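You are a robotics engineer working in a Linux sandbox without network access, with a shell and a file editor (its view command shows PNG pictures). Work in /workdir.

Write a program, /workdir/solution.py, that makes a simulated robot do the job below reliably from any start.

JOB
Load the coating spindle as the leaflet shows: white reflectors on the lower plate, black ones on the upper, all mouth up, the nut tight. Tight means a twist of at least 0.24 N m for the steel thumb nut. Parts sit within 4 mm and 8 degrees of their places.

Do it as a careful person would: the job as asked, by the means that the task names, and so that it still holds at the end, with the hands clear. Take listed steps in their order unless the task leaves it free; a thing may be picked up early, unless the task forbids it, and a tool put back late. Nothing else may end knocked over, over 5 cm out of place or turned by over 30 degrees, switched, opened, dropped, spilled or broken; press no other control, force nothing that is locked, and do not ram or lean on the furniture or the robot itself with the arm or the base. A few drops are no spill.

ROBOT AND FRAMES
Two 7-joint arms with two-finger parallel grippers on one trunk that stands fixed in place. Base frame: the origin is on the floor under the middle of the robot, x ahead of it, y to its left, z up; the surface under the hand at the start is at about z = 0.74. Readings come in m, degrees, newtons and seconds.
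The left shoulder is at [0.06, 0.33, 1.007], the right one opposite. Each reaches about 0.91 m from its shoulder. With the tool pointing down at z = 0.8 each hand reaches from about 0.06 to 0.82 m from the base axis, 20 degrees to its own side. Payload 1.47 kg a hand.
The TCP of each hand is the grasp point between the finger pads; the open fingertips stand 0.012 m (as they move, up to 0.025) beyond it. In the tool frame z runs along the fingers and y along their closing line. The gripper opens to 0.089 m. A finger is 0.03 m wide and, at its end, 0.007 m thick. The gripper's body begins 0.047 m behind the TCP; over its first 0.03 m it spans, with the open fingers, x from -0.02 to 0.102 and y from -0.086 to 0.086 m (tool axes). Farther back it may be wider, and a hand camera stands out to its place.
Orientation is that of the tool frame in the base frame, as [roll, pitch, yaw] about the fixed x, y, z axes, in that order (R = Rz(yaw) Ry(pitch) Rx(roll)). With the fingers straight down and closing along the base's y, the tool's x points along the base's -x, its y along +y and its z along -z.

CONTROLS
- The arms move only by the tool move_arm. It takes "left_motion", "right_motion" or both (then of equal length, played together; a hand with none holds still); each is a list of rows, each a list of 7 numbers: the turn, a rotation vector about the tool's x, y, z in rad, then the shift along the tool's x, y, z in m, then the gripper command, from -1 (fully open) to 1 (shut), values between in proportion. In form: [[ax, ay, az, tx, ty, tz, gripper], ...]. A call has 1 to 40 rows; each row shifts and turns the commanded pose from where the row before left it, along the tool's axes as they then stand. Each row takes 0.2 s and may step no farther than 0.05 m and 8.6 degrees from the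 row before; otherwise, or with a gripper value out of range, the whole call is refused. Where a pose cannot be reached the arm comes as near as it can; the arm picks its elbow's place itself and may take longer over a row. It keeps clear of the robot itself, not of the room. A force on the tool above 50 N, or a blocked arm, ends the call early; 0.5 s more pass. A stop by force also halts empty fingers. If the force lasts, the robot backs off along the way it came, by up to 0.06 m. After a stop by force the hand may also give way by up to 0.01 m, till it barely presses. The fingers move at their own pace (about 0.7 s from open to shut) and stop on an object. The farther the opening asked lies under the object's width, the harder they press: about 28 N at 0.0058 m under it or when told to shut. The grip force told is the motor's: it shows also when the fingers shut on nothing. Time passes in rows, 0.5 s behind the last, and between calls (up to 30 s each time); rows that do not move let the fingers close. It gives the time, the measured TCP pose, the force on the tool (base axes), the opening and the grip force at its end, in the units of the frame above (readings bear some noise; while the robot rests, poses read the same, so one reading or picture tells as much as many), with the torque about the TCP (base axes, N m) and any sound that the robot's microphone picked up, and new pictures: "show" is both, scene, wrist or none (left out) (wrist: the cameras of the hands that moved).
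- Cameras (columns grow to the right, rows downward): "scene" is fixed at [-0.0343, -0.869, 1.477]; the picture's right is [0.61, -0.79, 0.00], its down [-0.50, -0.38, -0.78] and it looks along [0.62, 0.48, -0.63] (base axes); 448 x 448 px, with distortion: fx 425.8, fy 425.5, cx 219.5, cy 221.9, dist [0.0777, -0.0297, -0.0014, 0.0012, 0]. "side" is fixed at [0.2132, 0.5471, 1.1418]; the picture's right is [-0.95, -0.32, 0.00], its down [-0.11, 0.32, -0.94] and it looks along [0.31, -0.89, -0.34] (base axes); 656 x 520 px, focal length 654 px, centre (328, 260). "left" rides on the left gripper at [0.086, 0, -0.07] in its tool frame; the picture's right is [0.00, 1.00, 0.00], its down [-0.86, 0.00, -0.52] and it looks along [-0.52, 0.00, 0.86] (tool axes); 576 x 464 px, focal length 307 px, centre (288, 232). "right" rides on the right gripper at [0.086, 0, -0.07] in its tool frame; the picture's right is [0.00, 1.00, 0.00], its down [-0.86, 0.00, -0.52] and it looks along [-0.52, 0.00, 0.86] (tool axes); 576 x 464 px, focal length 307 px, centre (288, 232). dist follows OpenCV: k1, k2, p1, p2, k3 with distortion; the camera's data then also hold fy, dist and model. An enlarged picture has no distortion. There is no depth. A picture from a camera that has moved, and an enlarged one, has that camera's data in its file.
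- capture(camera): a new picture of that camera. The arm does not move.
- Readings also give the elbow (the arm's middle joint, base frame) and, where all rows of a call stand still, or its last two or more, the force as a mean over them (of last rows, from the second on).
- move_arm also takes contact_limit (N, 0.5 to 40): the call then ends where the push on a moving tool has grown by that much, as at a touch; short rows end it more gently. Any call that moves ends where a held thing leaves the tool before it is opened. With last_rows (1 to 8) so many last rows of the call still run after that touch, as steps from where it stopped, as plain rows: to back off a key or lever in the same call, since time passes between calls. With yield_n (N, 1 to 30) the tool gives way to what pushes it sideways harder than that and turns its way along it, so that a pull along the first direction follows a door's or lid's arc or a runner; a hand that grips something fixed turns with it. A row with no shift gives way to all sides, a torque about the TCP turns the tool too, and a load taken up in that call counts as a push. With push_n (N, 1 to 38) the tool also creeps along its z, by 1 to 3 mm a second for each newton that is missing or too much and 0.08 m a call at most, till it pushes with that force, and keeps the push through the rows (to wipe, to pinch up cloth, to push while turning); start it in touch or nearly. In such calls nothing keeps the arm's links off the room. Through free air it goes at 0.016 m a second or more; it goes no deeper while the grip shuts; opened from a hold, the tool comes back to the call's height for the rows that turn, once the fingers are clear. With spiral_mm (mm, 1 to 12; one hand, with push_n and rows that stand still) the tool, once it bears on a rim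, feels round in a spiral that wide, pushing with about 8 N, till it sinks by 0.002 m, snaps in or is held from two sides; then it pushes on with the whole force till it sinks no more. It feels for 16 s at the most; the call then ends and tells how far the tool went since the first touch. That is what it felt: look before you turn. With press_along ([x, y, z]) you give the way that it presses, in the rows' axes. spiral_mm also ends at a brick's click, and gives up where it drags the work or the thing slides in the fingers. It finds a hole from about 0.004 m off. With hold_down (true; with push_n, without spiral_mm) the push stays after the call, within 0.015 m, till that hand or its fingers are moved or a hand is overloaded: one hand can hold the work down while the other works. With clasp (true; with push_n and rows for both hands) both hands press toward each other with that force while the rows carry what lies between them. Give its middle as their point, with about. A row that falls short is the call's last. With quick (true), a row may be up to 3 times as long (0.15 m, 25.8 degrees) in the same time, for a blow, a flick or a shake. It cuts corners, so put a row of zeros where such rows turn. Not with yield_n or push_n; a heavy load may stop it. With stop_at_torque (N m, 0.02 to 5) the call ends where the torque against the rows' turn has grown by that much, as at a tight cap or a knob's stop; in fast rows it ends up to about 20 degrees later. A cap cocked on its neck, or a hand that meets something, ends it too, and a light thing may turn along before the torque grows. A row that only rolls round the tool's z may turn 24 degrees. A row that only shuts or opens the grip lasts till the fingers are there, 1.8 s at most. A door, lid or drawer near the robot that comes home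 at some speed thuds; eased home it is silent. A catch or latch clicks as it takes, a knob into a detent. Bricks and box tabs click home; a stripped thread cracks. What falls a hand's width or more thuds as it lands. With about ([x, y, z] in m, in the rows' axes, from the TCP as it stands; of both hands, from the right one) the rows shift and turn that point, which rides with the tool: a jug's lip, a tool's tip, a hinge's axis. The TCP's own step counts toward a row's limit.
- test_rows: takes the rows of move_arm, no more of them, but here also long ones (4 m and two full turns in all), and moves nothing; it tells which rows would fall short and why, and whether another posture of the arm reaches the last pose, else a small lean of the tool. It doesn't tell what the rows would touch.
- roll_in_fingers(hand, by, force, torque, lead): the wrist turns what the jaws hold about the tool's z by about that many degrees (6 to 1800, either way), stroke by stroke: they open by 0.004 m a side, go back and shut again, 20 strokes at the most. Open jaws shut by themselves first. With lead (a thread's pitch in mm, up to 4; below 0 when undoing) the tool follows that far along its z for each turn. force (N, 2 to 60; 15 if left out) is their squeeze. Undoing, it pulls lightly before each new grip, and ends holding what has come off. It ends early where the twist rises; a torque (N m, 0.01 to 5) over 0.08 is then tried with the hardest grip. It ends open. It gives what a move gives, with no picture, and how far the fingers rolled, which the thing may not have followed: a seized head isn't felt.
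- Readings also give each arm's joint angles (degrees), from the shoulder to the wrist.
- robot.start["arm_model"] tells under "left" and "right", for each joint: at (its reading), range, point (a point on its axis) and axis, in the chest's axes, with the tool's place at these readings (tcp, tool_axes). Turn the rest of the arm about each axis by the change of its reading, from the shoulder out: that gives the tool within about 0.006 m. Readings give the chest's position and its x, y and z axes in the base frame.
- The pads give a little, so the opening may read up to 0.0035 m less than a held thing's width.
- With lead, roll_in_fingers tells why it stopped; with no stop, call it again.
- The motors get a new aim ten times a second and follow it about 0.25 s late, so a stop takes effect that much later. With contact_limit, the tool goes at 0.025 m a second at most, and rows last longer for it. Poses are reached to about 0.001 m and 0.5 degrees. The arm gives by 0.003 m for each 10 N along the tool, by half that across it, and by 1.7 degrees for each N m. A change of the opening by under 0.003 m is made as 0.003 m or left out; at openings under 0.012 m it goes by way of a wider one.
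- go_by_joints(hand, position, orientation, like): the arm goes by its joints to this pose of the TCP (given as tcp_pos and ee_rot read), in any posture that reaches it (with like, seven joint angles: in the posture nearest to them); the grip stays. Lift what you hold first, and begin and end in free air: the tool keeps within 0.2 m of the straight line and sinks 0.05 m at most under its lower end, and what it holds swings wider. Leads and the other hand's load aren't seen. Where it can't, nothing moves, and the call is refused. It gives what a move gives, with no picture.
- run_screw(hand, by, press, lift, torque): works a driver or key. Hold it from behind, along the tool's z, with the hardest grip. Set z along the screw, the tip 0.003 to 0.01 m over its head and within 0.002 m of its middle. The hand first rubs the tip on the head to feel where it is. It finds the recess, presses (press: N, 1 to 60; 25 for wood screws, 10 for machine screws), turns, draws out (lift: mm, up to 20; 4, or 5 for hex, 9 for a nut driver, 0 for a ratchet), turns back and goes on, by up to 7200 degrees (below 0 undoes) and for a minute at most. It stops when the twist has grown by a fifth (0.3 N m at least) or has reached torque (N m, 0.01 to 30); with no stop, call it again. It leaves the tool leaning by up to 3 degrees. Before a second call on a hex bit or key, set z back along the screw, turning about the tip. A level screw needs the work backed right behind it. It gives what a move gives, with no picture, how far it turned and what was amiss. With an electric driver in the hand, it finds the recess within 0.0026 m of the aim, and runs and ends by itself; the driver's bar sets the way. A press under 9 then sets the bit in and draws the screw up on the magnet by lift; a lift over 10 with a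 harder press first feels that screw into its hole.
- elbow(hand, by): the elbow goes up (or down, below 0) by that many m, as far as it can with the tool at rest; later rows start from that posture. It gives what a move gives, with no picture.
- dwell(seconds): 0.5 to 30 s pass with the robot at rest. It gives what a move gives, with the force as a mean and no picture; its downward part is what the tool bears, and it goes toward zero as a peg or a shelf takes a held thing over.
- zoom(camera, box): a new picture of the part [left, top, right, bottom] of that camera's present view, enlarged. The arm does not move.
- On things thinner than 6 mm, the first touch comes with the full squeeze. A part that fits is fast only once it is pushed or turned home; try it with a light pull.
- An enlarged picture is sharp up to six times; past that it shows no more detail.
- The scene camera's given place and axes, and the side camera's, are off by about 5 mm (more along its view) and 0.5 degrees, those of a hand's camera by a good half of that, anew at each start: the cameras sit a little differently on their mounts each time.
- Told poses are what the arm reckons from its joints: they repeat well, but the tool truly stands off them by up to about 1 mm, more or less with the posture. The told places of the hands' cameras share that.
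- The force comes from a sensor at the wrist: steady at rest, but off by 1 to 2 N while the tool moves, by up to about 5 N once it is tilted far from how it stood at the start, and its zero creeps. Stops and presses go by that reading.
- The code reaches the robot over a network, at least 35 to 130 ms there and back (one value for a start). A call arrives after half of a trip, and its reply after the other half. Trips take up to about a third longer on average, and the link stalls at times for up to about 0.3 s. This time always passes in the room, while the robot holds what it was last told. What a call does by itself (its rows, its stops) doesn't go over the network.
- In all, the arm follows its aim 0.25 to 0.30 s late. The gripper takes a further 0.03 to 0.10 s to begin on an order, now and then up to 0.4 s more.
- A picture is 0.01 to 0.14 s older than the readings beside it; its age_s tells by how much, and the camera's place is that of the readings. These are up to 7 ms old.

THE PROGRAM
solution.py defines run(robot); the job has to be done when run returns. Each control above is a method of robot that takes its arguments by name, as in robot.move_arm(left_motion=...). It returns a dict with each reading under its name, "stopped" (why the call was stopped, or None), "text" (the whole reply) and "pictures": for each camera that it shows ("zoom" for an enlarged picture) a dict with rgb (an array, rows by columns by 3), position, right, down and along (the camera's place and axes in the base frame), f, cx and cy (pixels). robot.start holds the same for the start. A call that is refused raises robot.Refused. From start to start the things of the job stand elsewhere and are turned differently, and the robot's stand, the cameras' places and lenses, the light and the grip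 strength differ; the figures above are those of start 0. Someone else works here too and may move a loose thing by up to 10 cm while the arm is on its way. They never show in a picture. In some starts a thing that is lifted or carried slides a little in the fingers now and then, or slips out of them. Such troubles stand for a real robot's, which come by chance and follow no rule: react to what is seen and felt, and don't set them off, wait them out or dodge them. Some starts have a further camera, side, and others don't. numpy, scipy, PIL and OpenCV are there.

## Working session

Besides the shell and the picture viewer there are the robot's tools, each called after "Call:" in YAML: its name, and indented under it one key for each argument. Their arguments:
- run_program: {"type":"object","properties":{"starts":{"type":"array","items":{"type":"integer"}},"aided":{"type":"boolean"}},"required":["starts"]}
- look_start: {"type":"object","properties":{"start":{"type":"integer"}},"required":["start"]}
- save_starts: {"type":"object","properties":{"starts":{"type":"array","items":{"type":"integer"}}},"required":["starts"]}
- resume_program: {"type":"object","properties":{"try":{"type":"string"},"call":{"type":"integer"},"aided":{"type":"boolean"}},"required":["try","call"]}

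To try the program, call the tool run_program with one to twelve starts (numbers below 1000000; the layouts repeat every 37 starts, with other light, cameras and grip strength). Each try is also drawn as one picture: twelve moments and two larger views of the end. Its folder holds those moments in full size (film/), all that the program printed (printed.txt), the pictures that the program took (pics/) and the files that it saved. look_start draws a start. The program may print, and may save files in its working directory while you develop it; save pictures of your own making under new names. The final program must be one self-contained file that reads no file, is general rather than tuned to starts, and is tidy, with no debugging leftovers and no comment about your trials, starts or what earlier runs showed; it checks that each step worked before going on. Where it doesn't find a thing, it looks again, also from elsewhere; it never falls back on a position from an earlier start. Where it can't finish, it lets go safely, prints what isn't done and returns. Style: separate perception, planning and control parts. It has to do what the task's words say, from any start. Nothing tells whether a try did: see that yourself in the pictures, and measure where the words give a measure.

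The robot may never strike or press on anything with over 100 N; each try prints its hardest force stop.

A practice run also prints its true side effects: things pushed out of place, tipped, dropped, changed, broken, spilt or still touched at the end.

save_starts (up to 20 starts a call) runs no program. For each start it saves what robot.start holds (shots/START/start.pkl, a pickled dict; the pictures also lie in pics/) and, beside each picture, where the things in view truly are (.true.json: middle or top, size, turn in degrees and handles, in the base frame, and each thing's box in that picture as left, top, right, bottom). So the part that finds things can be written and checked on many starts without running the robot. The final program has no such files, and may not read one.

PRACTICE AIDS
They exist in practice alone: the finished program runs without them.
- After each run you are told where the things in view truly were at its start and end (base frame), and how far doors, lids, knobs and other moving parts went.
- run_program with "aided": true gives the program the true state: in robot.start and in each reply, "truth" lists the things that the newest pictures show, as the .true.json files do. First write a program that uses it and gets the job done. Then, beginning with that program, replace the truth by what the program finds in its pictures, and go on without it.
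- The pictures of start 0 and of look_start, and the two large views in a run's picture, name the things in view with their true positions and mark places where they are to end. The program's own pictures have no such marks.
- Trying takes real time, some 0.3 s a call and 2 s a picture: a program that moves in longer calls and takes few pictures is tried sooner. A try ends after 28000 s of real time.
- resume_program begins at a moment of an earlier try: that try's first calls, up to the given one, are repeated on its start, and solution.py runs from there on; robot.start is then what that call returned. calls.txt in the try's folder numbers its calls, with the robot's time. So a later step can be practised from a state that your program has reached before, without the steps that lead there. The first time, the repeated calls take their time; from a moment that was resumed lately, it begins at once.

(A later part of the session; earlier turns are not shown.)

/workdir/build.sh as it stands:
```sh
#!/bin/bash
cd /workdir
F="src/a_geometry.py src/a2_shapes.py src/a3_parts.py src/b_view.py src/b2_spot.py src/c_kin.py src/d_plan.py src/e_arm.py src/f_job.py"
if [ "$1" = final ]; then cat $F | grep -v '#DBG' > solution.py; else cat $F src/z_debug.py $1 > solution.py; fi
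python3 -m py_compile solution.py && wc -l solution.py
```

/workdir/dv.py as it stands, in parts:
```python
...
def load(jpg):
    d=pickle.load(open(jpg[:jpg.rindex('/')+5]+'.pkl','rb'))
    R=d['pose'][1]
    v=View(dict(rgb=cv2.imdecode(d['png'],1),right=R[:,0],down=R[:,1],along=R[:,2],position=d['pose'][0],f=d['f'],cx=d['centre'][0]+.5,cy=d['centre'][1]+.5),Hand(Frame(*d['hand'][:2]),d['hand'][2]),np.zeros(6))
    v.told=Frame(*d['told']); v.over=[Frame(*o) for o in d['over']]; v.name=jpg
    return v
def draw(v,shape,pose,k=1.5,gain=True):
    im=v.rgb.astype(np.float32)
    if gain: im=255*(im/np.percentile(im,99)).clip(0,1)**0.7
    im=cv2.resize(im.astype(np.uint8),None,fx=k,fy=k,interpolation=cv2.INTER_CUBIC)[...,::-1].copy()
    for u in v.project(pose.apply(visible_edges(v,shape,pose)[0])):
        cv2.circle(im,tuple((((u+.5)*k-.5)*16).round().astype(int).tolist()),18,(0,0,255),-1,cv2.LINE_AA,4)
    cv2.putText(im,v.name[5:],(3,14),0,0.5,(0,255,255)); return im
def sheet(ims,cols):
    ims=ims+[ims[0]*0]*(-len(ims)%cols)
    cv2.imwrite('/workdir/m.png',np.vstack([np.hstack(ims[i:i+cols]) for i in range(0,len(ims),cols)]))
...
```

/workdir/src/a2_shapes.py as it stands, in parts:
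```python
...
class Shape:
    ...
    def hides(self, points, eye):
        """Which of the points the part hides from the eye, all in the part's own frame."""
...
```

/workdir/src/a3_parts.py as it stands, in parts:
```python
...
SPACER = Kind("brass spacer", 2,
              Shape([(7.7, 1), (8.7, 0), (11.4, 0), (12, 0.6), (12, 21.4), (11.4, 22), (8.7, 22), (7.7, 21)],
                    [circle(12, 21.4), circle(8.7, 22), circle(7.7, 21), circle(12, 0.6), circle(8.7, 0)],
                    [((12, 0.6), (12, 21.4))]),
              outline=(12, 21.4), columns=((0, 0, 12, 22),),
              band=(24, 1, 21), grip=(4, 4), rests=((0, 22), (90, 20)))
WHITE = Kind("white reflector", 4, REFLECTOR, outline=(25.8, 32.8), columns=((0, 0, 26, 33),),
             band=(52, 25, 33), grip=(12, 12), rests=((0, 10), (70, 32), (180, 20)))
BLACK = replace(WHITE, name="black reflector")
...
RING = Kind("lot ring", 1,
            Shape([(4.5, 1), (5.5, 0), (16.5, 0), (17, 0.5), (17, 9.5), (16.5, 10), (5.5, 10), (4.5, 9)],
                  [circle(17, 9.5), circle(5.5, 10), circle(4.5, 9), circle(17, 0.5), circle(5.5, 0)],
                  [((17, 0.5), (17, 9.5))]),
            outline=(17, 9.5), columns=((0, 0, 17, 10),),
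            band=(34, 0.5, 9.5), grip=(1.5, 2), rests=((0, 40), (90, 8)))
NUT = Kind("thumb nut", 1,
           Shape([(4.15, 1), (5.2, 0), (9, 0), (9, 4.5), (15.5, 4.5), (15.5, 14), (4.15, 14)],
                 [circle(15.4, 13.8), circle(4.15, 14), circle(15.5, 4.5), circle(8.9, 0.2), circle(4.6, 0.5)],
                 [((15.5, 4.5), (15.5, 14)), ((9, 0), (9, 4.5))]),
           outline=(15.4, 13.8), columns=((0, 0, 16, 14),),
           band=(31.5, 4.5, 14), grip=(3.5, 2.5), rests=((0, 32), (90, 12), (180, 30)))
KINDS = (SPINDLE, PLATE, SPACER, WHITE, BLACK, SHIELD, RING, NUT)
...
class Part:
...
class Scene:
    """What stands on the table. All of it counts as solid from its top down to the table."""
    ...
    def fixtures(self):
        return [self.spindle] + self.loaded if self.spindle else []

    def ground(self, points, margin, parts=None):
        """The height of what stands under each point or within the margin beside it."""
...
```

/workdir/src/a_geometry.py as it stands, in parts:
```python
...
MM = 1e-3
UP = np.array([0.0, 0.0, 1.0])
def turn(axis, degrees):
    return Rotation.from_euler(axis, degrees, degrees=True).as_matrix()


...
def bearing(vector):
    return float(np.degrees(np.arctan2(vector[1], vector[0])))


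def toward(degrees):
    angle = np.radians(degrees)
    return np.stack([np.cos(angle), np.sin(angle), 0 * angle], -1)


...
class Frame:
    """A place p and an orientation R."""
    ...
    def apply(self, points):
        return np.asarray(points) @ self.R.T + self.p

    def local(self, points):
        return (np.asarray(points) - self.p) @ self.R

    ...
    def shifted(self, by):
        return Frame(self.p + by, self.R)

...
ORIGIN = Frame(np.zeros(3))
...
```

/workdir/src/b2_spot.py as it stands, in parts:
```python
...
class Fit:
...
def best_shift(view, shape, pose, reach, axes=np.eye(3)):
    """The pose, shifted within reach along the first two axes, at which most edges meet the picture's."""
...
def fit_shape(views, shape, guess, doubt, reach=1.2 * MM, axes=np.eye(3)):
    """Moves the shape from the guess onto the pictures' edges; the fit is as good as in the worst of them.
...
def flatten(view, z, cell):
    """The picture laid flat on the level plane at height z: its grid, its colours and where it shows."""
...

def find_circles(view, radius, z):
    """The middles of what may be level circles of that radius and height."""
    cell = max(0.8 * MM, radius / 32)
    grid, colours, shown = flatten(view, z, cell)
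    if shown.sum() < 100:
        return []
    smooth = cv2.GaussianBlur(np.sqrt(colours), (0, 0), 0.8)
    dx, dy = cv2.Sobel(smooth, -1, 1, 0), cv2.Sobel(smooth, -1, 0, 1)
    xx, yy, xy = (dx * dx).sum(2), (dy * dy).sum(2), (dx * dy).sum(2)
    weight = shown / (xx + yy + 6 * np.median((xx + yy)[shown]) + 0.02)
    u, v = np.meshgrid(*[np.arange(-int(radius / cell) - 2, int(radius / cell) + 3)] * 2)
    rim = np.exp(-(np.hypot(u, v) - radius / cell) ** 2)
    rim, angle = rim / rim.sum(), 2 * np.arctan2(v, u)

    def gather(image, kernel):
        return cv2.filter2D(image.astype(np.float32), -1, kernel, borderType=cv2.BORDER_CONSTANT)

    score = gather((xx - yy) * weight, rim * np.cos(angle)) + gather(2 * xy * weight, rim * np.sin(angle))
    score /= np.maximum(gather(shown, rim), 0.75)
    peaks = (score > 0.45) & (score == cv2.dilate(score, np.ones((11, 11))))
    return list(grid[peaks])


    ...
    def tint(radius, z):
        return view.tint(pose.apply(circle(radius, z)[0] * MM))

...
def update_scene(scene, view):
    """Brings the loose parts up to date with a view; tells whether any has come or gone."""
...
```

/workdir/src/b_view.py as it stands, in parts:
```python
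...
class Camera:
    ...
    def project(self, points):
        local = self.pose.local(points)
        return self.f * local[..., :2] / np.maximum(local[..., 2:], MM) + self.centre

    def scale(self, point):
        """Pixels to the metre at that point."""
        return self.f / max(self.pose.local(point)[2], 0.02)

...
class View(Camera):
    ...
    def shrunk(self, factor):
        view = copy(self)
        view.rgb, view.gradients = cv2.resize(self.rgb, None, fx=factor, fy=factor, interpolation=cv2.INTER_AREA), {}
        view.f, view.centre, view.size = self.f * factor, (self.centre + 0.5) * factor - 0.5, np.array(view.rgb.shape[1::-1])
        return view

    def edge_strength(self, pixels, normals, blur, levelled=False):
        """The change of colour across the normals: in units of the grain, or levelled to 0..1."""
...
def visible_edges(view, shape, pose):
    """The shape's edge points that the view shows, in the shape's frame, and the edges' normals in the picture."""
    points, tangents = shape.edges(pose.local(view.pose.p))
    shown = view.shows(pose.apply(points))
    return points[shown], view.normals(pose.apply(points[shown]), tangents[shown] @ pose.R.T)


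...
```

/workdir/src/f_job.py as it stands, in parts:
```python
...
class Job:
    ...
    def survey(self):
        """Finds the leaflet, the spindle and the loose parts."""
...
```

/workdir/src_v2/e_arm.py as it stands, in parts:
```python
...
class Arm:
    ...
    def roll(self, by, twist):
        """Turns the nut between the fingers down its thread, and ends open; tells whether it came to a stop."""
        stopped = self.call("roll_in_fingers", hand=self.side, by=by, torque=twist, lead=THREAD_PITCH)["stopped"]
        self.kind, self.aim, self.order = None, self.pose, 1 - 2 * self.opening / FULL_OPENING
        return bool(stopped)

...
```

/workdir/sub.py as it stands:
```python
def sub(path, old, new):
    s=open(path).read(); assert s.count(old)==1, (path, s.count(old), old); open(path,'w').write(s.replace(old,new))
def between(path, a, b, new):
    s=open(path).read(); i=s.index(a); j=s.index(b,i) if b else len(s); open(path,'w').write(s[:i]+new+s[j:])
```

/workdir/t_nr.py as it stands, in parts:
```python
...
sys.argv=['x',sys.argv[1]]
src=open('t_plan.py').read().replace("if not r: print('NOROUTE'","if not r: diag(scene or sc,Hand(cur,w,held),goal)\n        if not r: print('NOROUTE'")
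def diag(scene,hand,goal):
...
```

```bash
cd /workdir && cat > src/b3_stray.py <<'E'


STRAY_FIELD = 0.11


def odd_places(view, scene):
    """Places of the table where the view shows something that isn't known, the most striking first."""
    grid, colours, shown = flatten(view, scene.table, 1.25 * MM)
    coarse = grid[2::4, 2::4]
    known = scene.hides(coarse.reshape(-1, 3), view.pose.p, scene.fixtures() + scene.loose, 4 * MM)
    shown &= cv2.resize(known.reshape(coarse.shape[:2]).astype(np.uint8), grid.shape[1::-1]) == 0
    if shown.sum() < 100:
        return []
    xx, yy, xy = (cv2.GaussianBlur(moment, (0, 0), 7) for moment in edge_moments(colours, shown, 30))
    unrest = xx + yy - np.hypot(xx - yy, 2 * xy)
    peaks = (unrest > 0.05) & (unrest == cv2.dilate(unrest, np.ones((61, 61))))
    return list(grid[peaks][np.argsort(-unrest[peaks])])


def unknown_edges(view, scene, directions):
    """For each direction, how clearly the pixels show an edge across it that is none of a known part's."""
    pixels = np.stack(np.meshgrid(*map(np.arange, view.size)), -1)
    strength = np.array([view.edge_strength(pixels, toward(180 * i / directions)[:2], 0.9, levelled=True)
                         for i in range(directions)])
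    known = np.zeros(pixels.shape[:2], np.uint8)
    for part in scene.fixtures() + scene.loose:
        points, normals = visible_edges(view, part.kind.shape, part.pose)
        for pixel, along in zip(view.project(part.pose.apply(points)), normals[:, ::-1] * [1, -1]):
            along = along * 1.2 * MM * view.scale(part.pose.p)
            cv2.line(known, tuple((pixel - along).round().astype(int)), tuple((pixel + along).round().astype(int)), 1, 2)
    strength = (strength - np.roll(strength, directions // 2, 0)) * (known == 0)
    return np.array([cv2.dilate(image.astype(np.float32), np.ones((3, 3))) for image in strength])


def sweep_attitudes(view, edges, shape, middle, reach):
    """For every way up of the shape, the pose within reach of the middle that suits the edges best, with its score."""
    eye, pad, span = view.pose.p, int(view.size.max()), int(reach * view.scale(middle))
    padded = np.pad((100 * edges).astype(np.int8), ((0, 0), (pad, pad), (pad, pad)))
    windows = np.lib.stride_tricks.sliding_window_view(padded, (2 * span + 1,) * 2, (1, 2))
    facing = Rotation.align_vectors([eye - middle], [UP])[0].as_matrix()
    for lean in range(0, 181, 12):
        leaning = Frame(middle, facing @ turn("y", lean)) @ Frame(-shape.middle)
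        points, tangents = shape.edges(leaning.local(eye))
        for spin in np.linspace(0, 360, int(30 * np.sin(np.radians(lean))) + 1, endpoint=False):
            pose = Frame(middle, facing @ turn("z", spin) @ turn("y", lean)) @ Frame(-shape.middle)
            normals = view.normals(pose.apply(points), tangents @ pose.R.T)
            direction = (np.arctan2(*normals.T[::-1]) / np.pi * len(edges)).round().astype(int) % len(edges)
            x, y = view.project(pose.apply(points)).round().astype(int).T + pad - span
            score = windows[direction, y, x].sum(0, np.int16)
            shift = np.array(np.unravel_index(score.argmax(), score.shape))[::-1] - span
            ray = view.pose.R @ np.r_[view.project(middle) + shift - view.centre, view.f]
            swung = Frame(eye, Rotation.align_vectors([ray], [middle - eye])[0].as_matrix())
            yield score.max() / len(points) / 100, swung @ pose.shifted(-eye)


def is_borne(scene, part, slack):
    """Whether the part lies on the table or on something known, and isn't one that is known already."""
    known = scene.fixtures() + scene.loose
    under = max(scene.ground(part.middle[None], part.kind.shape.radius)[0], scene.table)
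    return (scene.table - slack < part.bottom < under + slack
            and all(np.linalg.norm(other.middle - part.middle) > 8 * MM for other in known))


def has_colour(view, kind, pose):
    brightness, yellowness = view.tint(pose.apply(0.8 * (kind.shape.points - kind.shape.middle) + kind.shape.middle))
    if kind in (SPACER, RING):
        return yellowness > 0.4
    return yellowness < 0.4 and (brightness < -0.35 if kind is BLACK else brightness > -0.7 or kind is not WHITE)


def fit_stray(views, kind, guess, reach=3 * MM):
    """A part that may lie any way up, near the guess."""
    return fit_shape(views, kind.round_shape, guess, np.r_[[2 * reach] * 3, [0.15] * 3], reach)


def spot_strays(view, scene, kind, place):
    """The likeliest poses of such a part, lying any way up near the place, on the table or on other things."""
    shape, eye = kind.round_shape, view.pose.p
    coarse = view.shrunk(min(18 / shape.radius / view.scale(place), 1))
    edges, found = unknown_edges(coarse, scene, 8), []
    top = max(scene.ground(place[None], STRAY_FIELD / 2)[0], scene.table) + min(shape.radius, 0.03)
    height = scene.table + shape.middle[2]
    while height < top:
        middle = place + (eye - place) * (height - place[2]) / (eye[2] - place[2])
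        found += [(score, pose) for score, pose in sweep_attitudes(coarse, edges, shape, middle, 0.8 * STRAY_FIELD)
                  if is_borne(scene, Part(kind, pose), 0.025)]
        height += 0.08 * (eye[2] - height)
    fits = [fit_stray([view], kind, pose) for _, pose in sorted(found, key=lambda each: -each[0])[:12]]
    fits = [fit for fit in fits if fit.score > 0.3 and fit.seen > 30 and has_colour(view, kind, fit.pose)
            and is_borne(scene, Part(kind, fit.pose), 0.02)]
    return sorted(fits, key=lambda fit: -fit.score)[:5]


def confirm_stray(first, second, scene, kind, guesses):
    """The part that both views bear out, from guesses made in the first; or None."""
    parts = []
    for guess in guesses:
        ray = (guess.p - first.pose.p) / np.linalg.norm(guess.p - first.pose.p)
        pose, _ = best_shift(second, kind.round_shape, guess, 0.02, np.c_[ray, 0.1 * np.cross(ray, second.pose.R[:, 2])])
        fit = fit_stray([first, second], kind, pose)
        part = Part(kind, fit.pose, fit.score)
        if fit.score > 0.3 and fit.seen > 30 and is_borne(scene, part, 6 * MM):
            parts.append(part)
    return max(parts, key=lambda part: part.score, default=None)
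E
python3 - <<'E'
from sub import *
sub('src/b2_spot.py','''def find_circles(view''','''def edge_moments(colours, shown, grains):
    """The products of a picture's gradients (xx, yy, xy), levelled where they pass that many times the grain."""
    smooth = cv2.GaussianBlur(np.sqrt(colours), (0, 0), 0.8)
    dx, dy = cv2.Sobel(smooth, -1, 1, 0), cv2.Sobel(smooth, -1, 0, 1)
    xx, yy, xy = (dx * dx).sum(2), (dy * dy).sum(2), (dx * dy).sum(2)
    return np.array([xx, yy, xy]) * shown / (xx + yy + grains * (np.median((xx + yy)[shown]) + 0.003))


def find_circles(view''')
between('src/b2_spot.py','''    smooth = cv2.GaussianBlur(np.sqrt(colours), (0, 0), 0.8)
    dx, dy = cv2.Sobel(smooth, -1, 1, 0), cv2.Sobel(smooth, -1, 0, 1)
    xx, yy, xy = (dx * dx).sum(2), (dy * dy).sum(2), (dx * dy).sum(2)
    weight''','    u, v = np.meshgrid','    xx, yy, xy = edge_moments(colours, shown, 6)\n')
sub('src/b2_spot.py','gather((xx - yy) * weight, rim * np.cos(angle)) + gather(2 * xy * weight, rim','gather(xx - yy, rim * np.cos(angle)) + gather(2 * xy, rim')
for f in ('build.sh',): sub(f,'src/b2_spot.py','src/b2_spot.py src/b3_stray.py')
for f in ('dv.py','t_plan.py'): sub(f,'b2_spot','b2_spot b3_stray')
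E
cat >> dv.py <<'E'
def scene_from(run,call=None):
    rows=[l.split(' ',1) for l in open(f'/workdir/runs/{run}/state.txt')]
    st=eval([r for c,r in rows if call is None or int(c)<=call][-1]); kinds={k.name:k for k in KINDS}
    g=lambda t: Part(kinds[t[0]],Frame(np.array(t[1]),Rotation.from_rotvec(t[2]).as_matrix()))
    sc=Scene(0.74); sc.spindle,sc.loaded,sc.loose=g(st['spindle']),[g(t) for t in st['loaded']],[g(t) for t in st['loose']]
    sc.leaflet,sc.unseen=Frame(np.array(st['leaflet'][0]),turn('z',st['leaflet'][1])),0.033
    return sc
E
cat > t_s.py <<'E'
from dv import *
import time
sc=scene_from('022_start12')
for f in sorted(glob.glob('runs/022_start12/v0[345]*survey.jpg')):
    v=load(f); t=time.time(); update_scene(sc,v); print(f[-15:],np.array(odd_places(v,sc))[:8,:2].ravel()*1000 if odd_places(v,sc) else '',round(time.time()-t,1))
print([(p.kind.name,(p.pose.p*1000).round()[:2]) for p in sc.loose])
ims=[]
for kind,pat,place in ((NUT,'steel',[.497,-.531,.74]),(WHITE,'white',[.582,-.416,.78])):
    V=[load(f).shrunk(0.55) for f in sorted(glob.glob(f'runs/022_start12/v*zoom_{pat}*.jpg'))]
    for i,v in enumerate(V):
        t=time.time(); fits=spot_strays(v,sc,kind,np.array(place))
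        print(v.name[-28:],round(time.time()-t,1),[(round(f.score,2),(Part(kind,f.pose).middle*1000).round(),round(f.pose.lean)) for f in fits[:3]])
        for j,w in enumerate(V):
            if j!=i:
                p=confirm_stray(v,w,sc,kind,[f.pose for f in fits]); print('     ',j,p and (round(p.score,2),(p.middle*1000).round(1),round(p.pose.lean),round(bearing(p.pose.R[:,2]))))
        ims.append(draw(v,kind.round_shape,p.pose if p else fits[0].pose if fits else ORIGIN,1.4))
sheet(ims,4)
E
python3 t_s.py
```

```text
v036_survey.jpg [ 183.75 -662.19  500.   -543.44  427.5  -483.44  121.25 -629.69  188.75 -482.19  491.25 -753.44  467.5  -684.69  558.75 -988.44] 2.1
v038_survey.jpg [ 497.22 -540.18  778.47 -388.93  679.72 -467.68  805.97 -965.18  788.47 -598.93  695.97 -322.68  959.72 -633.93] 2.0
v039_survey.jpg [ 693.67 -142.48  776.17 -382.48  692.42 -222.48  967.42  -59.98  699.92 -369.98  792.42 -174.98  789.92 -601.23] 2.4
v040_survey.jpg [ 695.85 -145.36  700.85 -372.86  967.1   -61.61  790.85 -179.11  778.35 -256.61  842.1   215.89  843.35 -130.36  769.6   215.89] 2.3
v041_survey.jpg [ 393.51 -156.23  177.26  -84.98  176.01  -27.48  176.01   95.02  688.51  206.27  261.01 -287.48  536.01  196.27  616.01   23.77] 2.1
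v042_survey.jpg [ 499.23 -545.06  182.98 -452.56  691.73 -146.31  416.73 -180.06  431.73 -377.56  690.48 -226.31  706.73 -423.81  779.23 -381.31] 2.6
v045_survey.jpg [ 500.23 -528.46  430.23 -377.21  702.73 -374.71  775.23 -432.21  775.23 -362.21  486.48 -753.46  790.23 -597.21  787.73 -193.46] 2.3
v048_survey.jpg [ 695.37 -146.54  574.12 -490.29  417.87 -179.04  489.12 -511.54  772.87 -382.79  771.62 -447.79  702.87 -441.54  694.12 -224.04] 2.3
v050_survey.jpg [ 110.36 -471.88  504.11 -540.63   76.61 -379.38   32.86 -491.88  107.86 -328.13  169.11 -461.88   80.36 -281.88  414.11 -180.63] 2.3
[('black reflector', array([ 460., -722.])), ('black reflector', array([ 727., -394.])), ('lot ring', array([ 675., -208.])), ('tier plate', array([798., -33.])), ('shield disc', array([401.,  10.])), ('brass spacer', array([ 678., -134.])), ('white reflector', array([ 393., -155.])), ('black reflector', array([ 409., -351.])), ('black reflector', array([ 437., -484.]))]
037_zoom_steel_thumb_nut.jpg 0.9 [(0.52, array([ 498., -529.,  748.]), 92), (0.41, array([ 496., -535.,  767.]), 91), (0.41, array([ 509., -538.,  746.]), 89)]
      1 (0.38, array([ 497.6, -530.8,  754.3]), 90, -28)
      2 (0.31, array([ 497.6, -530.2,  752.2]), 90, -28)
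      3 (0.34, array([ 497.6, -530.9,  754.7]), 90, -27)
044_zoom_steel_thumb_nut.jpg 0.8 [(0.36, array([ 502., -531.,  755.]), 75), (0.35, array([ 505., -534.,  751.]), 101), (0.34, array([ 506., -519.,  774.]), 103)]
      0 None
      2 None
      3 None
047_zoom_steel_thumb_nut.jpg 0.9 [(0.33, array([ 494., -534.,  747.]), 92), (0.33, array([ 493., -534.,  744.]), 93), (0.32, array([ 497., -535.,  746.]), 84)]
      0 (0.32, array([ 495.7, -533.5,  753.5]), 91, -26)
      1 (0.33, array([ 497.5, -531.4,  755.4]), 89, -27)
      3 None
052_zoom_steel_thumb_nut.jpg 0.8 [(0.34, array([ 501., -535.,  752.]), 37), (0.33, array([ 501., -530.,  754.]), 25), (0.33, array([ 502., -531.,  752.]), 33)]
      0 None
      1 None
      2 None
zoom_white_raw_reflector.jpg 3.3 [(0.76, array([ 583., -416.,  795.]), 21), (0.75, array([ 583., -416.,  795.]), 21), (0.46, array([ 577., -409.,  816.]), 155)]
      1 (0.68, array([ 582.6, -416.3,  793.4]), 21, 114)
      2 (0.7, array([ 582.4, -415.8,  794.5]), 21, 112)
      3 (0.67, array([ 583.2, -416.5,  792.5]), 22, 113)
zoom_white_raw_reflector.jpg 3.4 [(0.45, array([ 583., -413.,  780.]), 22), (0.44, array([ 582., -407.,  761.]), 28), (0.41, array([ 582., -413.,  788.]), 139)]
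      0 (0.67, array([ 582.8, -416.3,  793.5]), 21, 114)
      2 (0.68, array([ 582.3, -416.4,  793.5]), 21, 112)
      3 (0.68, array([ 582.6, -416.3,  793.3]), 21, 113)
zoom_white_raw_reflector.jpg 3.3 [(0.7, array([ 582., -416.,  795.]), 21), (0.52, array([ 580., -416.,  797.]), 31), (0.5, array([ 583., -403.,  810.]), 118)]
      0 (0.7, array([ 582.4, -415.8,  794.5]), 21, 113)
      1 (0.68, array([ 582.3, -416.4,  793.5]), 21, 112)
      3 (0.7, array([ 582.3, -416.2,  793.8]), 21, 113)
zoom_white_raw_reflector.jpg 3.2 [(0.74, array([ 581., -416.,  795.]), 21), (0.73, array([ 581., -416.,  795.]), 21), (0.46, array([ 568., -410.,  810.]), 20)]
      0 (0.67, array([ 583.3, -416.6,  792.3]), 21, 113)
      1 (0.68, array([ 582.6, -416.3,  793.3]), 21, 113)
      2 (0.7, array([ 582.3, -416.1,  793.8]), 21, 113)
```

View /workdir/m.png

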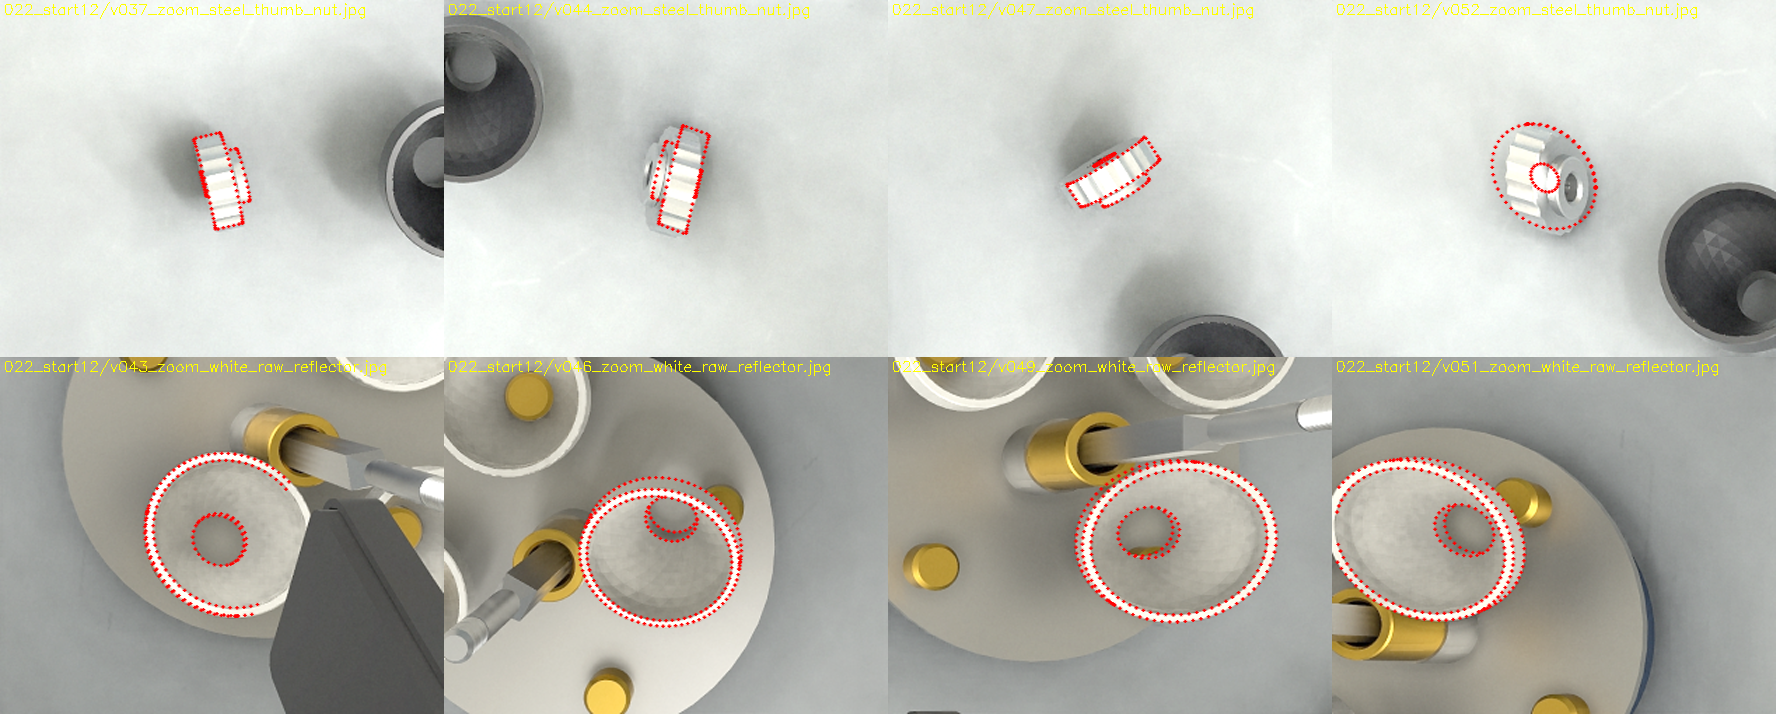

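```bash
cd /workdir && cat > t_r.py <<'E'
from dv import *
V=[load(f) for f in sorted(glob.glob(f'runs/022_start12/v*zoom_steel*.jpg'))]
pose=Frame(np.array([.4976,-.5309,.7558]),turn('z',-27)@turn('y',90))@Frame(-NUT.shape.middle)
ims=[]
for v in V:
    p=fit_shape([v],NUT.shape,pose,np.r_[[.7*MM]*3,[.01]*3]).pose
    im=draw(v,NUT.shape,p,3,gain=False); u=(v.project(p.apply(NUT.shape.middle))*3).astype(int)
    im=im[u[1]-240:u[1]+240,u[0]-220:u[0]+220].astype(float); ims.append(((im-40)*2).clip(0,255).astype(np.uint8))
sheet(ims,4)
E
python3 t_r.py
```

```text
(no output)
```

View /workdir/m.png

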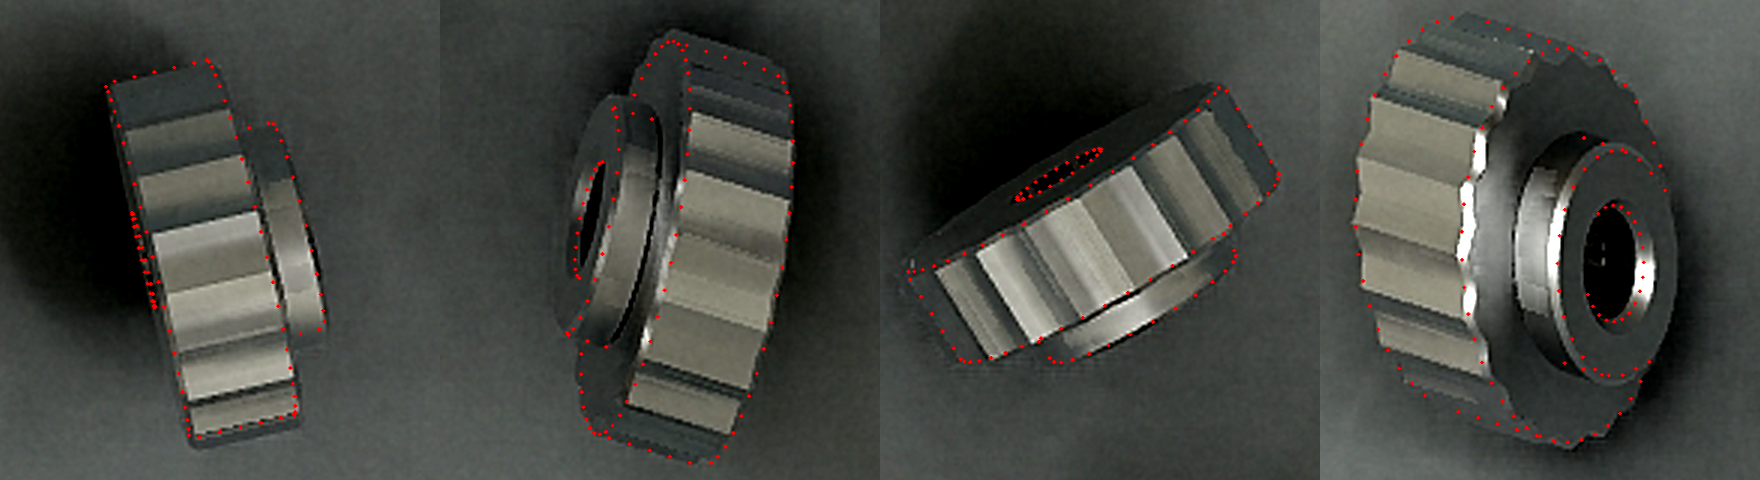

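```bash
cd /workdir; ls; wc -l src/*.py src_v2/*.py; cat build.sh
```

```text
X0.pkl
X1.pkl
__pycache__
body.py
build.sh
devlib.py
dv.py
geo.py
geo2.py
geo3.py
kin.py
lay.py
lg.sh
m.png
m1.png
meas.py
mont.py
nr.pkl
ov.py
p1.txt
p2.txt
pics
runs
shots
solution.py
src
src_v1
src_v2
start0
sub.py
t_fits.py
t_nr.py
t_plan.py
t_r.py
t_s.py
t_spot.py
t_survey.py
t_w.py
x_drop.py
x_exp.py
    59 src/a2_shapes.py
   235 src/a3_parts.py
    90 src/a_geometry.py
   289 src/b2_spot.py
   104 src/b3_stray.py
   111 src/b_view.py
    53 src/c_kin.py
   296 src/d_plan.py
   216 src/e_arm.py
   321 src/f_job.py
    51 src/z_debug.py
    42 src_v2/a2_shapes.py
   199 src_v2/a3_parts.py
    89 src_v2/a_geometry.py
   283 src_v2/b2_spot.py
   107 src_v2/b_view.py
    53 src_v2/c_kin.py
   296 src_v2/d_plan.py
   216 src_v2/e_arm.py
   321 src_v2/f_job.py
    33 src_v2/z_debug.py
  3464 total
#!/bin/bash
cd /workdir
F="src/a_geometry.py src/a2_shapes.py src/a3_parts.py src/b_view.py src/b2_spot.py src/b3_stray.py src/c_kin.py src/d_plan.py src/e_arm.py src/f_job.py"
if [ "$1" = final ]; then cat $F | grep -v '#DBG' > solution.py; else cat $F src/z_debug.py $1 > solution.py; fi
python3 -m py_compile solution.py && wc -l solution.py
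```

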